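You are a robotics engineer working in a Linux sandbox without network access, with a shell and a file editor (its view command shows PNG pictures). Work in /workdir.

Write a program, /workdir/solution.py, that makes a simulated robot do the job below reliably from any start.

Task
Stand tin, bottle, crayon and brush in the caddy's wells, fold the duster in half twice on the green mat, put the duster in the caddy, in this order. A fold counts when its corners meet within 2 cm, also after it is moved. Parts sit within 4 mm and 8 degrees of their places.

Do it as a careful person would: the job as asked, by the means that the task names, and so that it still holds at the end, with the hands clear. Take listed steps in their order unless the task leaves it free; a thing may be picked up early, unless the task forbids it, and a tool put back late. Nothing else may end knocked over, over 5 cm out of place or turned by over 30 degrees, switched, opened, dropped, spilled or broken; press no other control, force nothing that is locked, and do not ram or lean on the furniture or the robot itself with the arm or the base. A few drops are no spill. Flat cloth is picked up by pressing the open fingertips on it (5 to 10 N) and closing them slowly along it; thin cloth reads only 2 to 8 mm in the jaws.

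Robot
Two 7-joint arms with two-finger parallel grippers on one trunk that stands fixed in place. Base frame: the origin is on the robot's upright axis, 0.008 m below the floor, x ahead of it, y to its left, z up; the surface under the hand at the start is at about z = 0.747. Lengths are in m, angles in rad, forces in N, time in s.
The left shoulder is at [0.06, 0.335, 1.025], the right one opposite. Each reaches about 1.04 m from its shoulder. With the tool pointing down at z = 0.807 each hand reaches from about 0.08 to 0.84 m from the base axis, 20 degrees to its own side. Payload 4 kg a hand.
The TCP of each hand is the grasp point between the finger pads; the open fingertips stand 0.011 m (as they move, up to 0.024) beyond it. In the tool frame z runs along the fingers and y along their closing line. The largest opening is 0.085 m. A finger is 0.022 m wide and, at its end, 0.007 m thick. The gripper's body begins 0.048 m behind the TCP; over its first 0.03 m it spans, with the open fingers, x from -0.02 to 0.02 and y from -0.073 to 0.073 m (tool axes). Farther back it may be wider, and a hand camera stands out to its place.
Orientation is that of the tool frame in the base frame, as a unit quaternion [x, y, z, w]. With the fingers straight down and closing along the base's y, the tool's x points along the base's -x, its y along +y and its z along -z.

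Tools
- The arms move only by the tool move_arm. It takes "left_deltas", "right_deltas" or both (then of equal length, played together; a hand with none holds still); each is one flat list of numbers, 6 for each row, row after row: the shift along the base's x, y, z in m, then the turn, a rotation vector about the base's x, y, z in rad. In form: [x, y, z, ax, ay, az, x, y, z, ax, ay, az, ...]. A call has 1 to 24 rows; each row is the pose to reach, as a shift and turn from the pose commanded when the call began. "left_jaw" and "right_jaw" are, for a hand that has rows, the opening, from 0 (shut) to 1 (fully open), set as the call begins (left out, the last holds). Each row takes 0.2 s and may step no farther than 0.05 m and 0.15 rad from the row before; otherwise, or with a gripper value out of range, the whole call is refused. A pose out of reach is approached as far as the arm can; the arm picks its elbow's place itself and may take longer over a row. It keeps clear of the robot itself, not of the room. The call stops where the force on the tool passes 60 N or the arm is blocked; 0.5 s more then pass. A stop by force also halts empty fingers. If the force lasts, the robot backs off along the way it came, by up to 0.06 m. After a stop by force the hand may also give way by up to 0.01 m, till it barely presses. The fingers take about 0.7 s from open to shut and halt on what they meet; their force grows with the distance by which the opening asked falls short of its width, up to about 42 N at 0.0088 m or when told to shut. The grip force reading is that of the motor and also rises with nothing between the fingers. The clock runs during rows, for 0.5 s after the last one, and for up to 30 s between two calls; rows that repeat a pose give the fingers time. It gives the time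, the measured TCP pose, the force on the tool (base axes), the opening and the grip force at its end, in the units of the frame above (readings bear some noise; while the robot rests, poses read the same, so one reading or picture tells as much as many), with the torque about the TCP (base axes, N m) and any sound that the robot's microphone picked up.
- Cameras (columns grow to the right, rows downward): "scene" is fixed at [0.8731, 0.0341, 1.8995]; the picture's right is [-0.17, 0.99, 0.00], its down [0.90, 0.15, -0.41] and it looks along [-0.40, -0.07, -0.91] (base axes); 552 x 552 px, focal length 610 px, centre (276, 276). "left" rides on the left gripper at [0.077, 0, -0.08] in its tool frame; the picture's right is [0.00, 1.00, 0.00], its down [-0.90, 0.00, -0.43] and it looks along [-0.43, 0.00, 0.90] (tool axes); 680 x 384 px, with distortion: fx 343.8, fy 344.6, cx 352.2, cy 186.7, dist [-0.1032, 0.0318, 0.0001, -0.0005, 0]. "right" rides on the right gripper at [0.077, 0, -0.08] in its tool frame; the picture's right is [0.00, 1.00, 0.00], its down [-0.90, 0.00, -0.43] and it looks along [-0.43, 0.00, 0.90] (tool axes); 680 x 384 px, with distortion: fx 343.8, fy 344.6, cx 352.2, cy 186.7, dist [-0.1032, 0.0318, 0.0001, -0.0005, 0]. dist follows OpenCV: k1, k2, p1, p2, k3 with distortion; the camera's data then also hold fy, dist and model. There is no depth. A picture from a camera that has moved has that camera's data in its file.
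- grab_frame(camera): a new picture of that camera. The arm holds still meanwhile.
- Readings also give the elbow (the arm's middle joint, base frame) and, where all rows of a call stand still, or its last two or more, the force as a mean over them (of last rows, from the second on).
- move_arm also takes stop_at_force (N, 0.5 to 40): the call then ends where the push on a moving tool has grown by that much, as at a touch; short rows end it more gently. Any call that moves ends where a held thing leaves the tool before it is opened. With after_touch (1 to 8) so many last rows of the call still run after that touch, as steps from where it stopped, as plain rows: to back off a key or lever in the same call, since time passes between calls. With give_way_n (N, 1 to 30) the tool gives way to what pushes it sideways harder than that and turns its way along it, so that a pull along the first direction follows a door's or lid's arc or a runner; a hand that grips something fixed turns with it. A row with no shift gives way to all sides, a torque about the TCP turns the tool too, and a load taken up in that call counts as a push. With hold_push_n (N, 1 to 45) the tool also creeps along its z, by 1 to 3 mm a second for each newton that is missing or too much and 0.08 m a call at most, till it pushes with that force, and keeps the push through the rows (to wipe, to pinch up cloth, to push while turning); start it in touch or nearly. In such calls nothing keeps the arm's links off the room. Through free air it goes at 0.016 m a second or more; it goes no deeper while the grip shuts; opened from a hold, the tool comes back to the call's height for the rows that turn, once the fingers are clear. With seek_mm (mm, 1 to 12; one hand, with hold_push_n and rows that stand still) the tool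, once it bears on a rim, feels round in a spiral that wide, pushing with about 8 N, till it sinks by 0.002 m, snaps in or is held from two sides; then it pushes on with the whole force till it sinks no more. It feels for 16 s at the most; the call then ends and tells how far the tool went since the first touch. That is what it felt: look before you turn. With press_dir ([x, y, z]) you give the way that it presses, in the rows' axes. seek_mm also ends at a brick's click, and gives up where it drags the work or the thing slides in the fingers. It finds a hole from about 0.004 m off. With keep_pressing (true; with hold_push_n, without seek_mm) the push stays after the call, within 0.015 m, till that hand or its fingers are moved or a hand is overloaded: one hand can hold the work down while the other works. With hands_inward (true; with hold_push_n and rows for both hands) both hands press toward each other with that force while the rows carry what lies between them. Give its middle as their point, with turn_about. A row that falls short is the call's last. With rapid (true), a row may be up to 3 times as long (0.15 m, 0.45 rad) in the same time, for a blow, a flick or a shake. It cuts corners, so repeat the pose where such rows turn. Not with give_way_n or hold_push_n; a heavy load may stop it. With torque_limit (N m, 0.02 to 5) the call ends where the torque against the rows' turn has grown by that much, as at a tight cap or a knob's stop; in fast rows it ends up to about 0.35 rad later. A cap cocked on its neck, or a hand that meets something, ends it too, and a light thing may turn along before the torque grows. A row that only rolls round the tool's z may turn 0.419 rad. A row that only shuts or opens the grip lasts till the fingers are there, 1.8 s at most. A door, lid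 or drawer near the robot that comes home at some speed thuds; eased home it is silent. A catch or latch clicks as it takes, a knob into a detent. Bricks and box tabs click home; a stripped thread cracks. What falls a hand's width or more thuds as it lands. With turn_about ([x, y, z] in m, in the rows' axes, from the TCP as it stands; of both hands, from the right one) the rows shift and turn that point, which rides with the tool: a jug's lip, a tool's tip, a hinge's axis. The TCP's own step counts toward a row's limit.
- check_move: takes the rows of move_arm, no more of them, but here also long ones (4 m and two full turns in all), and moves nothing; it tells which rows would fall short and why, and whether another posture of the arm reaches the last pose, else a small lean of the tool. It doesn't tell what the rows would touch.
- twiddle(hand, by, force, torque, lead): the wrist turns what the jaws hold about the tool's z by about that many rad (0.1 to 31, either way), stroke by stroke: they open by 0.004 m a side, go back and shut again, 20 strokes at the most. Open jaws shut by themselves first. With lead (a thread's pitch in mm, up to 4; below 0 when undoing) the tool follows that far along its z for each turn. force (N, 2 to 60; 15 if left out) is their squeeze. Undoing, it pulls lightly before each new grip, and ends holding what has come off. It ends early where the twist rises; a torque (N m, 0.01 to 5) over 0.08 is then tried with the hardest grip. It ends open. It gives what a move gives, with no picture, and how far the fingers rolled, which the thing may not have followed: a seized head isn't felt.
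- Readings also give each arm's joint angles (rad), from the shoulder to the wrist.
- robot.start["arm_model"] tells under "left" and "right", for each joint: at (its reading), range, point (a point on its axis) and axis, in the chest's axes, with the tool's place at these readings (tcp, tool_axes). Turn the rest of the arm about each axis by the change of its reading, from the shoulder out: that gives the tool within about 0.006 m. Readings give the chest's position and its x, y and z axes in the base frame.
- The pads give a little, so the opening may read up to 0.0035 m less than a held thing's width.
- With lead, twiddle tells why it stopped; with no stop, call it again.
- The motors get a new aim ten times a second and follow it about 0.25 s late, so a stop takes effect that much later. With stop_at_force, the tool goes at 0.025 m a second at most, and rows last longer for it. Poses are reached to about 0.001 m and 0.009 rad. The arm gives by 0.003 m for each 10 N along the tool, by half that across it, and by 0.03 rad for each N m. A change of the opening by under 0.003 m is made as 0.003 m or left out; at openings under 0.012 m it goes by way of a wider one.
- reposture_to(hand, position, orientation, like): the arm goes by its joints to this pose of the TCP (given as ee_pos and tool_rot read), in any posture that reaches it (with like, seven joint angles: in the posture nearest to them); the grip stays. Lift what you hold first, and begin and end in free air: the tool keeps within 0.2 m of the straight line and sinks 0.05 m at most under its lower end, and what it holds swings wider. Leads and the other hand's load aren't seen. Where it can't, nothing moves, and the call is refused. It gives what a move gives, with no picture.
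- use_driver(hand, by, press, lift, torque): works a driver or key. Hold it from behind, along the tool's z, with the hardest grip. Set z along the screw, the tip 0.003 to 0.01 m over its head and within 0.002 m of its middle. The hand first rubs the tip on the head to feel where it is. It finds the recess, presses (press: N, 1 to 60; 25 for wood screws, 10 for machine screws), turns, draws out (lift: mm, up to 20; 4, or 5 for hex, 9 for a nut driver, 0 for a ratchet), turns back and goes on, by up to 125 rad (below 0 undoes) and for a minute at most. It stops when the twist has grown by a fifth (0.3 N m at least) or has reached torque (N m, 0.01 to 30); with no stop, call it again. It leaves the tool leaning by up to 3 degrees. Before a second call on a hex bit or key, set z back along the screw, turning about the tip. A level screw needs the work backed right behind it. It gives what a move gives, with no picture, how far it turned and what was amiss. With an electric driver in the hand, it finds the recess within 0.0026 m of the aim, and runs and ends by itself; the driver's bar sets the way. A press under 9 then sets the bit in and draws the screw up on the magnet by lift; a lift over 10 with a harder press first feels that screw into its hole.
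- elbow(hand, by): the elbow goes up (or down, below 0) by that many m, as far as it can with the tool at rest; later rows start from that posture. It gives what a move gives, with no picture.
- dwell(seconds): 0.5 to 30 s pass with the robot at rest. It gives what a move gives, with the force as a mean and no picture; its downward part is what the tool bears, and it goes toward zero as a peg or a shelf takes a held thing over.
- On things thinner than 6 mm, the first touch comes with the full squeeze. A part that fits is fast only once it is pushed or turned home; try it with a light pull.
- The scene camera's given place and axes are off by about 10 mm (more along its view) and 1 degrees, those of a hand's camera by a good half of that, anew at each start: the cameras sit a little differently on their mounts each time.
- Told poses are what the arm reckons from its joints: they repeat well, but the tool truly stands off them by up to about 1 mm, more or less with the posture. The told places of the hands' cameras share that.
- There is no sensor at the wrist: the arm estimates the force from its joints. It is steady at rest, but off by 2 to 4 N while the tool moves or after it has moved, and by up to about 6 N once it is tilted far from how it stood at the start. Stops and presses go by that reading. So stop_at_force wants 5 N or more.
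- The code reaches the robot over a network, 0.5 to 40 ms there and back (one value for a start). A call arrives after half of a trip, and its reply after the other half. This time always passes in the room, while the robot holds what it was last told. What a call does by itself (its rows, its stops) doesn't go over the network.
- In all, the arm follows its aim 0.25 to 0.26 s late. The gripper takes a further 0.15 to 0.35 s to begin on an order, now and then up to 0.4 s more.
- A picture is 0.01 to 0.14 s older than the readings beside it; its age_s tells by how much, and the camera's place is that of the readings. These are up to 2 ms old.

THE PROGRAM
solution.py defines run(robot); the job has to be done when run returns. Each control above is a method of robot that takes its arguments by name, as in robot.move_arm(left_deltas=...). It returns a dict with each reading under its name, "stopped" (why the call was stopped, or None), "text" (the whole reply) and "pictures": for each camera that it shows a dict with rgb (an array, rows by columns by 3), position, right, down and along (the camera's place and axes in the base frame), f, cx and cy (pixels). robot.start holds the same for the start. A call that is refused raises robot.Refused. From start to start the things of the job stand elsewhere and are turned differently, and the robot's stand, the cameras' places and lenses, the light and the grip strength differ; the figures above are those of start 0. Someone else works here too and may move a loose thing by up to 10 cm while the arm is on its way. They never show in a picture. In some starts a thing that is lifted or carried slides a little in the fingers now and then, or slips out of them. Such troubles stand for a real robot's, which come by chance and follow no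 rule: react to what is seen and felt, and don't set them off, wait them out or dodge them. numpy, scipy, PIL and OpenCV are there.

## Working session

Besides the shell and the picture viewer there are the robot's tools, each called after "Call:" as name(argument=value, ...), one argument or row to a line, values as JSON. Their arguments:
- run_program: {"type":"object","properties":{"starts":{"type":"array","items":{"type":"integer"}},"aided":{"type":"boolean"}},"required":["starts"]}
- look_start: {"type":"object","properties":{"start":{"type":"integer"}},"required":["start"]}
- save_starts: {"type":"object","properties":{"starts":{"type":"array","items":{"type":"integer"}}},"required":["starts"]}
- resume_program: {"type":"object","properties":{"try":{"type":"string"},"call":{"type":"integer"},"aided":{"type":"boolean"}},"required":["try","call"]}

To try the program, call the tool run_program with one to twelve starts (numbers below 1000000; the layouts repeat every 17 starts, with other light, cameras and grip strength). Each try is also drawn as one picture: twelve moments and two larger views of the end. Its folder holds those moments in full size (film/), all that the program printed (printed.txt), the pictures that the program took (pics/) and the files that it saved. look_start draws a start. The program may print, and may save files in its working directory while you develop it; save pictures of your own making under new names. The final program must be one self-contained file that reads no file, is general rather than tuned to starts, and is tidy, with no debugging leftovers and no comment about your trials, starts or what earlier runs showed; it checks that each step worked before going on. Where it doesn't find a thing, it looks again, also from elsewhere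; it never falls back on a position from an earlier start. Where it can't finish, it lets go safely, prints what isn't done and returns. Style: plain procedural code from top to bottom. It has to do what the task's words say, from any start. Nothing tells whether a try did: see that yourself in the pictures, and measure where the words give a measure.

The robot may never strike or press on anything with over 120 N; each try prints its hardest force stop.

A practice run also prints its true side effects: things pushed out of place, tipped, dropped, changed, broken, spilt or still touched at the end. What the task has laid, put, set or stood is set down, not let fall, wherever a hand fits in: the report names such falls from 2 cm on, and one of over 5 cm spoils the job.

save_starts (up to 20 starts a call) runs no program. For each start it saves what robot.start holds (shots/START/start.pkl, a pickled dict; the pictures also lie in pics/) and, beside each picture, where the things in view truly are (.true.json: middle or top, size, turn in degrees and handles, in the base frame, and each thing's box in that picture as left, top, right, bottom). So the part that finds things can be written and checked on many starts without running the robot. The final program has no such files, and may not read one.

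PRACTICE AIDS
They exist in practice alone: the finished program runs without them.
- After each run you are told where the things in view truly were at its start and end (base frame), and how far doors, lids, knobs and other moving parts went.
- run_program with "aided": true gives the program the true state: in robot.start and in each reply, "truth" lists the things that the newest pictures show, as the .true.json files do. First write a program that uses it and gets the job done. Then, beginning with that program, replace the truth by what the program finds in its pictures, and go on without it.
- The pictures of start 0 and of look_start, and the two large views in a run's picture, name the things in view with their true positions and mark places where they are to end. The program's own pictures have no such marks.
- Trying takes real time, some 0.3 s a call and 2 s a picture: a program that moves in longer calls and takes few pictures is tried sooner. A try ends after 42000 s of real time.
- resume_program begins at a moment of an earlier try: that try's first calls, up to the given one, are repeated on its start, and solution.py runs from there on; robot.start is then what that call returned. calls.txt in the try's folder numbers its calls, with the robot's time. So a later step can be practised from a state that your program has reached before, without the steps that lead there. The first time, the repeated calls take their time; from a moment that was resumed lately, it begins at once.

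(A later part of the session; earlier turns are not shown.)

View /workdir/dev/t.png

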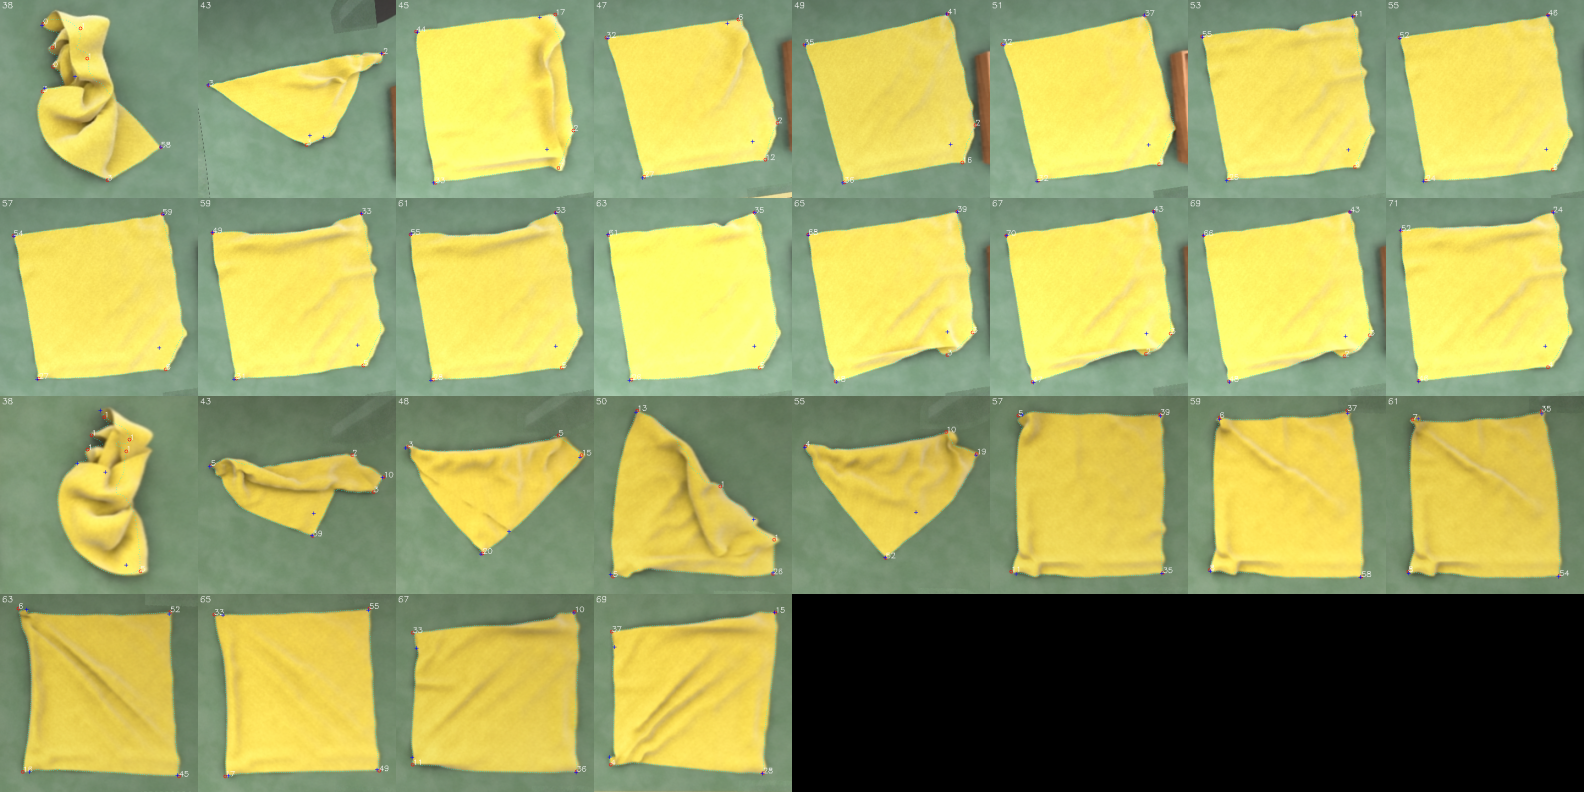

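```bash
cd /workdir/dev; wc -l *.py; cat a_motion.py
```

```text
   267 a_motion.py
   279 b_vision.py
   188 c_things.py
    13 chk.py
   401 d_stand.py
    33 e1.py
    19 e2.py
    26 e3.py
   115 e_sight.py
   147 f_cloth.py
   198 g_spread.py
   117 h_fold.py
    16 meas.py
     7 mont.py
    20 off.py
     8 rp.py
     7 sub.py
    30 t1.py
    35 t2.py
    13 t3.py
    20 t4.py
     5 t5.py
    51 t6.py
    16 t7.py
    18 t8.py
    19 t9.py
    11 tile.py
    75 x_dbg.py
    42 y1.py
    15 y2.py
    25 y3.py
    35 y4.py
    35 y5.py
    23 z_run.py
  2329 total
import cv2
import numpy as np
from scipy import ndimage
from scipy.optimize import least_squares
from scipy.spatial.transform import Rotation

HANDS = ("left", "right")
SHOULDER = {"left": np.array([0.06, 0.335, 1.025]), "right": np.array([0.06, -0.335, 1.025])}
SENSE = {"left": -1.0, "right": 1.0}
UP = np.array([0.0, 0.0, 1.0])
JAW = 0.085
UPPER_ARM, FOREARM, WRIST_BACK = 0.4208, 0.3143, 0.3095

TABLE_GUESS = 0.745
MAT_HALF = np.array([0.338, 0.42])
CADDY_HALF = np.array([0.114, 0.147])
CADDY_TOP, WELL_FLOOR, TRAY_FLOOR = 0.026, 0.012, 0.005
TRAY, TRAY_HALF = np.array([0.0, -0.033, 0.0]), 0.108
WELL_ROW = 0.114
SIDE = 0.314
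PINCH = 0.044
PRESS = dict(hold_push_n=7, press_dir=[0, 0, -1])

# well: its place along the caddy's row; rim: that well's outline; core: half the rectangle that the
# profile is swept round; profile: (height, radius, colour of the band that begins there), from the foot up.
THINGS = {
    "tin": dict(well=-0.0797, rim=(0, 0, 0.025), core=(0, 0), profile=[
        (0, 0.0224, "metal"), (0.003, 0.0241, "yellow"), (0.0178, 0.0239, "metal"), (0.0285, 0.0238, "metal")]),
    "bottle": dict(well=-0.0177, rim=(0, 0, 0.018), core=(0, 0), profile=[
        (0, 0.0168, "brown"), (0.0174, 0.0173, "white"), (0.0438, 0.0172, "brown"), (0.052, 0.0166, "brown"),
        (0.062, 0.0075, "brown"), (0.066, 0.010, "black"), (0.078, 0.010, "grey")]),
    "crayon": dict(well=0.0343, rim=(0, 0, 0.010), core=(0, 0), profile=[
        (0, 0.009, "orange"), (0.0169, 0.0093, "white"), (0.0414, 0.0092, "orange"), (0.057, 0.009, "orange"), (0.066, 0.0036, "orange")]),
    "brush": dict(well=0.0903, rim=(0.013, 0.026, 0), core=(0.022, 0.009), profile=[
        (0, 0.0006, "black"), (0.0173, 0.003, "tan"), (0.032, 0.003, "tan")]),
}

S = {}


def unit(v):
    v = np.asarray(v, float)
    return v / (np.linalg.norm(v, axis=-1, keepdims=True) + 1e-12)


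def heading(angle):
    return np.array([np.cos(angle), np.sin(angle), 0.0])


def bearing(v):
    return float(np.arctan2(v[1], v[0]))


def wrap(angle, period=2 * np.pi):
    return (angle + period / 2) % period - period / 2


def turn(vector):
    return Rotation.from_rotvec(vector).as_matrix()


def at_height(point, height):
    return np.array([point[0], point[1], S["table"] + height])


def tool_axes(yaw, lean=0.0, roll=0.0):
    """Tool pointing down with its camera on the side `yaw`; `lean` swings the fingertips to that side."""
    return turn([0, 0, yaw]) @ turn([0, -lean, 0]) @ turn([roll, 0, 0]) @ np.diag([1.0, -1.0, -1.0])


def tip_reach(width):
    """How far the fingertips stand beyond the TCP at this opening."""
    return np.sqrt(0.0575 ** 2 - (width / 2 - 0.0055) ** 2) - 0.033


def tool_pose(hand):
    return np.array(S["now"][hand + "_ee_pos"]), Rotation.from_quat(S["now"][hand + "_tool_rot"]).as_matrix()


def opening(hand):
    return S["now"][hand + "_gripper_width"]


def split_turn(axes):
    """The yaw of the tool and the swing that takes it out of the vertical."""
    swing = np.cross(-UP, axes[:, 2])
    swing = unit(swing) * np.arctan2(np.linalg.norm(swing), -axes[2, 2])
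    return bearing(turn(-swing) @ axes[:, 0]), swing


def wrist_yaw(hand):
    """The tool's yaw, counted on through the turns that the last joint has made."""
    yaw = split_turn(tool_pose(hand)[1])[0]
    joints = S["now"][hand + "_joint angles"]
    rough = bearing(tool_pose(hand)[0] - SHOULDER[hand]) + SENSE[hand] * (joints[6] + 0.25)
    return rough + wrap(yaw - rough)


def is_at(hand, place, axes):
    now, held = tool_pose(hand)
    return np.linalg.norm(now - place) < 0.008 and np.abs(held - axes).max() < 0.05


def waymarks(hand, path):
    """The hand's pose and those of the path as (x, y, z, yaw, swing), the yaw taking the way round that the wrist allows."""
    place, axes = tool_pose(hand)
    marks = [np.r_[place, wrist_yaw(hand), split_turn(axes)[1]]]
    for place, axes in path:
        yaw, swing = split_turn(axes)
        middle = bearing(place - SHOULDER[hand]) + SENSE[hand] * 0.25
        change = wrap(yaw - marks[-1][3])
        marks.append(np.r_[place, marks[-1][3] + change if abs(change) < 0.3 else middle + wrap(yaw - middle), swing])
    return marks


def pose_at(mark):
    return mark[:3], turn(mark[4:]) @ tool_axes(mark[3])


def move(speed=0.2, jaws=None, wait=0, **named):
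    """Take each named hand through its list of (position, axes); other names go to move_arm as they are.

    Tells whether the hands got there."""
    paths = {hand: named.pop(hand) for hand in HANDS if hand in named}
    begin = {hand: tool_pose(hand) for hand in paths}
    keys = {hand: waymarks(hand, path) for hand, path in paths.items()}
    rows = {hand: [] for hand in paths}
    for leg in range(len(next(iter(paths.values())))):
        steps = {hand: keys[hand][leg + 1] - keys[hand][leg] for hand in paths}
        count = max(max(np.linalg.norm(d[:3]) / (0.2 * speed), (abs(d[3]) + np.linalg.norm(d[4:])) / 0.14) for d in steps.values())
        count = max(1, int(np.ceil(count)))
        for hand in paths:
            rows[hand] += [keys[hand][leg] + steps[hand] * i / count for i in range(1, count + 1)]
    for hand in paths:
        rows[hand] += [keys[hand][-1]] * wait
        rows[hand] = [pose_at(mark) for mark in rows[hand]]
    for first in range(0, len(rows[hand]), 24):
        call = dict(named)
        for hand in paths:
            part = rows[hand][first:first + 24]
            call[hand + "_deltas"] = [float(v) for place, axes in part for v in
                                      np.r_[place - begin[hand][0], Rotation.from_matrix(axes @ begin[hand][1].T).as_rotvec()]]
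            begin[hand] = part[-1]
            if jaws and hand in jaws:
                call[hand + "_jaw"] = float(np.clip(jaws[hand] / JAW, 0, 1))
        S["now"] = S["robot"].move_arm(**call)
        trace(paths)  # DBG
        pressing = "hold_push_n" in named
        if S["now"]["stopped"] or not (pressing or all(is_at(hand, *begin[hand]) for hand in paths)):
            [say('  !stop' if S["now"]["stopped"] else '  !short %s' % begin[hand][0].round(3), hand) for hand in paths if (sys._getframe(1).f_code.co_name != 'pinch' if not S["now"]["stopped"] else 'as was asked' not in S["now"]["stopped"])]  # DBG
            return False
    return True


def go(hand, place, axes, width=None, **options):
    return move(jaws=None if width is None else {hand: width}, **{hand: [(place, axes)]}, **options)


def shift(hand, by, **options):
    place, axes = tool_pose(hand)
    return go(hand, place + by, axes, **options)


def set_jaw(hand, width, wait=4, **options):
    return shift(hand, 0.0, width=width, wait=wait, **options)


def arm_angles(hand, place, axes):
    """The elbow's bend and the wrist's roll, bend and twist at this tool pose, with the elbow up."""
    to_wrist = place - WRIST_BACK * axes[:, 2] - SHOULDER[hand]
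    length, out = np.linalg.norm(to_wrist), bearing(to_wrist)
    elbow = np.arccos(np.clip((length ** 2 - UPPER_ARM ** 2 - FOREARM ** 2) / (2 * UPPER_ARM * FOREARM), -1, 1))
    slope = np.arcsin(to_wrist[2] / length) - np.arcsin(UPPER_ARM * np.sin(elbow) / length)
    forearm, side = np.cos(slope) * heading(out) + np.sin(slope) * UP, heading(out + np.pi / 2)
    hinge = unit(np.cross(forearm, axes[:, 2]))
    return (elbow, np.arctan2(np.cross(side, hinge) @ forearm, side @ hinge), np.arccos(forearm @ axes[:, 2]),
            np.arctan2(axes[:, 0] @ hinge, axes[:, 0] @ np.cross(axes[:, 2], hinge)))


def in_reach(hand, place, axes):
    """Whether the arm gets there with its elbow bent and its wrist bent down, off the stops."""
    elbow, roll, bend, _ = arm_angles(hand, place, axes)
    return 0.47 < elbow < 2.3 and abs(roll) < 1.7 and 0.25 < bend < 1.8


def outward(hand, place, lean):
    """The swing that leans the fingertips away from this hand's shoulder."""
    return turn(lean * np.cross(heading(bearing(place - SHOULDER[hand])), UP))


def reaching(hand, place, axes):
    """These axes, leaned outward or inward as little as lets the arm reach the place."""
    leaned = [outward(hand, place, lean) @ axes for lean in sorted(np.arange(-8, 18) * 0.05, key=abs)]
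    return next((each for each in leaned if in_reach(hand, place, each)), axes)


def viewpoint(hand, target, distance, yaw=None, lean=0.0):
    """A tool pose from which the hand's camera sees the target clear of the fingers."""
    yaw = bearing(target - SHOULDER[hand]) if yaw is None else yaw
    for more in sorted(np.arange(-6, 18) * 0.05, key=lambda each: abs(each - lean) + (each > 0.84)):
        axes = outward(hand, target, more) @ tool_axes(yaw)
        place = target - axes @ (np.array([0.077, 0, -0.08]) + distance * unit([-0.33, 0, 0.944]))
        place[2] = max(place[2], S["table"] + 0.135)
        if in_reach(hand, place, axes):
            break
    return place, axes


def is_cramped(hand):
    """Whether the arm has drifted into a posture with its elbow down or its wrist bent over."""
    joints = S["now"][hand + "_joint angles"]
    return joints[5] < 0.1 or max(abs(joints[2]), abs(joints[4])) > 1.9


def reposture(hand, place, axes):
    """Go to a pose by the joints, into the posture with the elbow up and the wrist bent down."""
    out = bearing(place - SHOULDER[hand])
    like = [SENSE[hand] * out, 0.8, 0.0, 1.2, 0.0, 1.1, SENSE[hand] * wrap(split_turn(axes)[0] - out) - 0.25]
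    try:
        S["now"] = S["robot"].reposture_to(hand=hand, position=place.tolist(), like=like,
                                           orientation=Rotation.from_matrix(axes).as_quat().tolist())
        say('  !reposture', hand)  # DBG
    except S["robot"].Refused:
        pass


def travel(hand, place, axes, width=None):
    """Take an empty hand to a pose by a way over all that stands on the mat."""
    now, held = tool_pose(hand)
    clear = S["table"] + 0.135
    if now[2] < clear - 0.005:
        go(hand, at_height(now, 0.135), held)
    over = np.array([place[0], place[1], max(place[2], clear)])
    if is_cramped(hand) or not go(hand, over, axes, width, speed=0.24, wait=1) and not S["now"]["stopped"]:
        reposture(hand, over + 0.04 * UP, axes)
        return go(hand, place, axes, width, wait=1)
    return is_at(hand, place, axes) or go(hand, place, axes, wait=1)


def travel_both(poses, width):
    """Take both empty hands to their poses at once, so that neither stands in the other's way."""
    low = {hand: [(at_height(tool_pose(hand)[0], 0.135), tool_pose(hand)[1])] for hand in HANDS if tool_pose(hand)[0][2] < S["table"] + 0.13}
    if low:
        move(**low)
    if any(map(is_cramped, HANDS)) or not move(speed=0.24, jaws={hand: width for hand in HANDS}, wait=1, **{hand: [poses[hand]] for hand in HANDS}):
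        park("left")
        for hand in HANDS[::-1]:
            travel(hand, *poses[hand], width)


def settle(hand, place, axes):
    """Bring the hand to a pose close by as exactly as it reads."""
    for _ in range(3):
        go(hand, place, axes, speed=0.08, wait=2)
        if np.linalg.norm((tool_pose(hand)[0] - place)[:2]) < 0.0004:
            break


def park(hand):
    """Put a hand out of the other's way."""
    place, axes = at_height([0.30, -0.56 * SENSE[hand]], 0.32), tool_axes(0.0)
    if not is_at(hand, place, axes):
        travel(hand, place, axes, JAW)


def other_hand(hand):
    return HANDS[hand == "left"]
```

```bash
cd /workdir/dev; cat f_cloth.py h_fold.py z_run.py y2.py
```

```text
# ---------------------------------------------------------------- handling cloth

def tip_pose(spot, height, axes, width=0.0):
    """The tool pose whose fingertips are over the spot, their lowest edge at this height."""
    dip = np.abs(axes[2, :2]) @ [0.011, 0.007 + width / 2]
    return at_height(spot, height + dip) - tip_reach(width) * axes[:, 2], axes


def reaching_pose(hand, spot, height, axes):
    """As tip_pose with shut fingers, the tool leaning as far as the arm needs."""
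    leaned = [outward(hand, spot, lean) @ axes for lean in sorted(np.arange(-10, 20) * 0.05, key=abs)]
    poses = [tip_pose(spot, height, each) for each in leaned]
    return next((pose for pose in poses if in_reach(hand, *pose) and in_reach(hand, pose[0] + 0.03 * UP, pose[1])), poses[0])


def standing(hands, by=0.0):
    return {hand: [(tool_pose(hand)[0] + by, tool_pose(hand)[1])] for hand in hands}


def hands_for(first, second):
    """The hands that reach these two places without crossing."""
    return HANDS if bearing(first + [0.2, 0, 0]) > bearing(second + [0.2, 0, 0]) else HANDS[::-1]


def level_pose(hand, spot, height, yaw):
    """A tool pose with this yaw that has both fingertips equally high over the spot, or None."""
    poses = [tip_pose(spot, height, tool_axes(yaw, lean)) for lean in sorted(np.arange(-12, 13) * 0.05, key=abs)]
    return next((pose for pose in poses if in_reach(hand, *pose) and in_reach(hand, pose[0] + 0.04 * UP, pose[1])), None)


def pinch_axes(hand, spot, ridge, spin=0.0, width=PINCH, either_way=True):
    """Tool axes that pinch a ridge with this bearing at the spot, with wrist room to turn it by `spin`; or None."""
    points, choices = obstacles(None), []
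    for yaw in [ridge, ridge + np.pi][:1 + either_way]:
        twist = wrap(yaw - bearing(spot - SHOULDER[hand]))
        twist = max(abs(twist), abs(twist + spin))
        pose = level_pose(hand, spot, 0.0, yaw)
        if pose and clearance(*pose, width, points) > 0.004:
            choices.append((0.1 * twist + 3 * max(twist - 2.2, 0) + 0.2 * SENSE[hand] * pose[1][1, 0], pose[1]))
    return min(choices, key=lambda choice: choice[0], default=(0, None))[1]


def fingertips(hand):
    place, axes = tool_pose(hand)
    return place + tip_reach(0) * axes[:, 2]


def holds_cloth(hand):
    return 0.0012 < opening(hand) < 0.02


def pinch(grips, width=PINCH):
    """Press the open fingertips down at each hand's (spot, axes), close them along the cloth and lift a little.

    Tells whether the hands hold the cloth."""
    for height, speed in ((0.03, 0.15), (0.0045, 0.05)):
        if not move(speed=speed, jaws=dict.fromkeys(grips, width),
                    **{hand: [tip_pose(spot, height, axes, width)] for hand, (spot, axes) in grips.items()}):
            return False
    places = {hand: tool_pose(hand)[0] for hand in grips}
    for step in [width] + list(np.arange(width - 0.008, 0.012, -0.008)) * int(width > 0.06) + [0.0]:
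        move(wait=5 if step in (width, 0.0) else 1, jaws=dict.fromkeys(grips, step), **dict(PRESS, hold_push_n=10 if width > 0.06 else 7),
             **{hand: [(np.r_[places[hand][:2], tool_pose(hand)[0][2]], grips[hand][1])] for hand in grips})
    move(speed=0.05, wait=1, **standing(grips, 0.018 * UP))
    print('   pinched', {hand: (grips[hand][0][:2].round(3).tolist(), opening(hand)) for hand in grips})  # DBG
    return all(map(holds_cloth, grips))


def release(hands, stroke=np.zeros(3)):
    """Open the fingers a little, stroke the ridge that they held down along `stroke`, and lift them off the cloth."""
    move(jaws=dict.fromkeys(hands, 0.03), wait=4, **standing(hands))
    move(speed=0.08, **{hand: [reaching_pose(hand, fingertips(hand) + part * stroke, height, tool_axes(split_turn(tool_pose(hand)[1])[0]))
                               for part, height in ((0.3, 0.006), (1, 0.006), (1, 0.05))] for hand in hands})


def unpinch(hands, floor=0.0):
    """Press the pinched cloth down and open the fingers along it, which draws the pinched ridge flat."""
    poses = {hand: level_pose(hand, fingertips(hand), floor + 0.004, split_turn(tool_pose(hand)[1])[0]) for hand in hands}
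    if all(poses.values()) and move(speed=0.05, **{hand: [pose] for hand, pose in poses.items()}):
        move(wait=3, **PRESS, **standing(hands))
        move(wait=4, jaws=dict.fromkeys(hands, PINCH), **PRESS, **standing(hands))
        move(**standing(hands, 0.04 * UP))
    else:
        release(hands)


def take_cloth(ridges, spin, width=PINCH, either_way=True):
    """Pinch up a ridge at each hand's (spot, bearing), with wrist room to turn it by `spin`. Tells whether the hands hold it."""
    grips = {hand: (spot, pinch_axes(hand, spot, ridge, spin, width, either_way)) for hand, (spot, ridge) in ridges.items()}
    if any(axes is None for _, axes in grips.values()):
        print('   no axes', ridges)  # DBG
        return False
    poses = {hand: reaching_pose(hand, spot, 0.11, axes) for hand, (spot, axes) in grips.items()}
    if len(poses) > 1:
        travel_both(poses, width)
    for hand, pose in poses.items():
        if not is_at(hand, *pose) and not travel(hand, *pose, width):
            return False
    return pinch(grips, width)


def carry_cloth(hands, steps, slack=0.0, **options):
    """Carry the pinched cloth through steps of (middle of the grips, height, turn from now, swing). Tells whether the hands held.

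    Hands that are close together lean apart."""
    middle = np.mean([fingertips(hand) for hand in hands], 0)
    paths = {hand: [] for hand in hands}
    for hand in hands:
        for centre, height, spin, swing in steps:
            arm = turn(spin * UP) @ (fingertips(hand) - middle) * [1, 1, 0]
            apart = 0.3 * (np.linalg.norm(arm) < 0.08) * np.cross(UP, unit(arm))
            axes = turn(swing + apart) @ tool_axes(split_turn(tool_pose(hand)[1])[0] + spin)
            paths[hand].append(reaching_pose(hand, centre + arm - slack / 2 * unit(arm), height, axes))
    return move(**paths, **options) and all(map(holds_cloth, hands))


def hang_up(hands, spin, place, height, slack=0.0):
    """Lift the pinched cloth to this height over the place, turning it by `spin`. Tells whether the hands held."""
    middle = np.mean([fingertips(hand) for hand in hands], 0)
    steps = [(middle + part * (place - middle), height, part * spin, 0.0) for part in np.linspace(0, 1, 5)]
    return carry_cloth(hands, steps, slack, speed=0.14, wait=4)


def lay_out(hands, spin, end, direction, length, roll=0.0, floor=0.0, slack=0.0, over=0.0):
    """Lift the pinched cloth till this length of it hangs, turn it by `spin`, and draw it down along `direction`.

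    The middle of the grips comes down at `end`, with the fingertips pointing back by `roll`. Tells whether they held."""
    drops = [(end - back * direction, floor + height, 0.0, rolled * roll * np.cross(UP, direction)) for back, height, rolled in (
        (length + 0.08, length + 0.025, 0), (length + 0.06, length + 0.005, 0), (length, length - 0.02, 0),
        (length / 2, length / 2, 0.5), (0.015, 0.025, 0.9), (0, 0.01, 1))]
    return hang_up(hands, spin, drops[0][0], drops[0][1] + over, slack) and carry_cloth(hands, drops, speed=0.1, wait=1)


def touch_pose(hand, spot, height):
    """The tool pose that has the shut fingertips at this height over the spot, with the camera on the hand's own side."""
    return reaching_pose(hand, spot, height, tool_axes(S["work"][2] - SENSE[hand] * np.pi / 2))


def drag(ways):
    """Press the shut fingertips on the cloth and draw it over the mat; `ways` has a start and an end for each hand."""
    starts = {hand: [touch_pose(hand, way[0], height) for height in (0.05, 0.02, 0.01, 0.004)] for hand, way in ways.items()}
    if move(speed=0.15, jaws=dict.fromkeys(ways, 0.0), **starts):
        move(wait=3, **PRESS, **standing(ways))
        move(speed=0.06, **PRESS, **{hand: [touch_pose(hand, way[1], 0.0015)] for hand, way in ways.items()})
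    move(speed=0.12, **standing(ways, 0.045 * UP))


# ---------------------------------------------------------------- folding the duster

def bounds(sight, along):
    """The middle of the smallest rectangle round the outline, that of its axes which is nearest to `along`, and its size along and across that."""
    angle = np.radians(cv2.minAreaRect((1000 * sight["line"][:, :2]).astype(np.float32))[2])
    frame = [0, 0, bearing(along) + wrap(angle - bearing(along), np.pi / 2)]
    points = local(frame, sight["line"])
    return placed(frame, (points.min(0) + points.max(0)) / 2), heading(frame[2]), np.ptp(points, axis=0)[:2]


def fold_once(tips):
    """Lift the open duster by its middle line, so that its halves hang together, and lay them down as one.

    It is laid askew, so that both hands get at the other middle line too."""
    aside = np.clip(0.11 - S["work"][1], 0, MAT_HALF[1] - 0.19 - local(S["mat"], S["work"])[1])
    centre = placed(S["work"], [-0.015, aside, 0])
    middles = (tips + np.roll(tips, 1, 0)) / 2
    k = np.argmax(local(S["work"], middles)[:, 1])
    along, direction = unit(middles[k] - middles[k - 2]), -heading(bearing(centre + [0.2, 0, 0]) + 0.9)
    spin = wrap(bearing(direction) - np.pi / 2 - bearing(along))
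    ridges = {"left": (middles[k] - 0.035 * along, bearing(along)), "right": (middles[k - 2] + 0.035 * along, bearing(along))}
    if not (take_cloth(ridges, spin) and lay_out(HANDS, spin, centre + 0.06 * direction, direction, SIDE / 2 - 0.02, roll=0.45)):
        return None
    release(HANDS, 0.045 * direction)
    sight = see_duster(centre)
    middle, along, size = bounds(sight, direction)
    print('FOLD1', size.round(3), 'area %.3f' % (sight["area"] / SIDE ** 2), gaps())  # DBG
    return sight, along


def farthest(sight, out):
    return sight["line"][np.argmax(sight["line"] @ out)]


def make_room(hand, away, height=0.004):
    """Lean a hand that holds the cloth out of the other's way."""
    axes = turn(0.6 * np.cross(UP, away)) @ tool_axes(split_turn(tool_pose(hand)[1])[0])
    go(hand, *reaching_pose(hand, fingertips(hand), height, axes), wait=1)


def gather_corner(hand, tip, out, deepest, spin, either_way=False):
    """Take all layers of the corner that points along `out`, with the fingers starting on the bare mat beside it.

    Gives how far behind the tip they hold it, or None."""
    axes = pinch_axes(hand, tip - deepest * out, bearing(out), spin, JAW, either_way)
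    if axes is None or not travel(hand, *reaching_pose(hand, tip - deepest * out - 0.015 * axes[:, 0], 0.11, axes), JAW):
        return None
    line = read_duster([look(hand)], tip, 0.09)["line"]
    depths, across = (line @ out).max(initial=0) - line @ out, line @ np.cross(UP, out)
    for inset in np.arange(deepest, 0.008, -0.001) if len(line) else []:
        swept = across[depths < inset + 0.012]
        if np.ptp(swept) < JAW - 0.005:
            spot = ((line @ out).max() - inset) * out + (swept.max() + swept.min()) / 2 * np.cross(UP, out)
            print('   gather', round(inset, 3), round(np.ptp(swept), 3))  # DBG
            return inset if pinch({hand: (spot, axes)}, np.clip(np.ptp(swept) + 0.01, 0.062, JAW)) else None
    return None


def fold_again(sight, crease):
    """Hang the halved duster up by one end, lay half of it down, and bring the held corners back onto the lying ones."""
    centre = at_height(S["work"], 0)
    end, direction = np.cross(UP, crease), heading(bearing(centre + [0.2, 0, 0]))
    spin, insets = wrap(bearing(direction) - bearing(end)), {"left": 0.021, "right": 0.012}
    for hand in HANDS:
        out = unit(end + SENSE[hand] * crease)
        insets[hand] = gather_corner(hand, farthest(sight, out), out, insets[hand], spin)
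        if not insets[hand]:
            return None
        if hand == "left":
            make_room(hand, -crease)

    def steps(*marks):
        return [(centre + ahead * direction, height, 0.0, 0.0) for ahead, height in marks]

    def oc(tag):  # DBG
        peek(); f = fingertips('left'); print(tag, mm(local([f[0], f[1], bearing(direction)], np.r_[tr('duster', 'own_corners'), [fingertips('right')]])).tolist())  # DBG
    span = SIDE / 2 - np.sqrt(2) * sum(insets.values()) - 0.015
    if not hang_up(HANDS, spin, centre + 0.17 * direction, SIDE - 0.01, slack=np.linalg.norm((fingertips("left") - fingertips("right"))[:2]) - span):
        return None
    oc('hang')  # DBG
    carry_cloth(HANDS, steps((0.15, SIDE - 0.04), (0.09, SIDE - 0.07), (-0.13, 0.10)), speed=0.1, wait=2)
    oc('turn')  # DBG
    carry_cloth(HANDS, steps((-0.05, 0.10), (-0.02, 0.07)), speed=0.1, wait=2)
    oc('near')  # DBG
    for hand in HANDS:
        out = heading(bearing(direction) - SENSE[hand] * np.pi / 4)
        tip = farthest(read_duster([look(hand)], fingertips(hand) + 0.05 * out, 0.09), out)
        print('   tip', hand, mm(local([*fingertips(hand)[:2], bearing(direction)], tip)))  # DBG
        poses = {hand: [reaching_pose(hand, tip - insets[hand] * out, 0.012, tool_axes(bearing(out)))]}
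        if hand == "left":
            make_room("right", np.cross(direction, UP), 0.07)
            poses.update(standing(["right"], (tip - insets[hand] * out - fingertips(hand) - 0.02 * direction) * [1, 1, 0] - 0.035 * UP + 0.006 * np.cross(UP, direction)))
        move(speed=0.06, wait=1, **poses)
        unpinch([hand], 0.004)
        park("left")
        oc('laid')  # DBG
    sight = see_duster(centre)
    middle, along, size = bounds(sight, direction)
    print('FOLD2', size.round(3), 'area %.3f' % (sight["area"] / SIDE ** 2), gaps())  # DBG
    out = unit(along + np.cross(UP, along))
    return farthest(sight, out), out


def stow_duster(tip, out):
    """Take the folded duster by its four loose corners, and lay it across the caddy's tray."""
    direction = max((heading(S["caddy"][2] + np.pi / 2 + side * np.pi / 4) for side in (-1, 1)), key=lambda each: -each[1] - 0.3 * each[0])
    spin, length = wrap(bearing(direction) - bearing(out)), SIDE / np.sqrt(2) - 0.035
    park("left")
    if gather_corner("right", tip, out, 0.032, spin, True):
        lay_out(["right"], spin, placed(S["caddy"], TRAY) + 0.07 * direction, direction, length, floor=TRAY_FLOOR + 0.004,
                over=0.09 * (np.cos(S["caddy"][2] - S["work"][2]) > 0.4))
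        peek()  # DBG
        unpinch(["right"], TRAY_FLOOR + 0.004)
    sight = see_duster(placed(S["caddy"], TRAY))
    print('STOWED', bounds(sight, direction)[2].round(3), gaps())  # DBG


def run(robot):
    S.clear()
    S.update(robot=robot, now=robot.start, table=TABLE_GUESS, poses={}, grip={},
             mount={camera: np.zeros(6) for camera in HANDS + ("scene",)})
    try:
        learn_bench()
        for name in THINGS:
            stand_thing(name)
        choose_workplace()
        print('CLOTH', S["work"].round(3))
        tips = spread_duster(S["heap"].mean(0) if len(S["heap"]) else at_height(S["work"], 0))
        print('FLAT', S["now"]["time"])
        half = fold_once(tips)
        quarter = half and fold_again(*half)
        if quarter:
            check_caddy([0, 0, CADDY_TOP])
            stow_duster(*quarter)
    except RuntimeError as e:
        print('FAILED', e); _print('FAILED', e)
    finally:
        save()


def run(robot):
    resume(robot)
    try:
        tips = spread_duster(at_height(S["work"], 0))
        half = fold_once(tips)
        quarter = half and fold_again(*half)
        if quarter:
            check_caddy([0, 0, CADDY_TOP])
            stow_duster(*quarter)
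    except RuntimeError as e:
        print('FAILED', e); _print('FAILED', e)
    finally:
        save()
```

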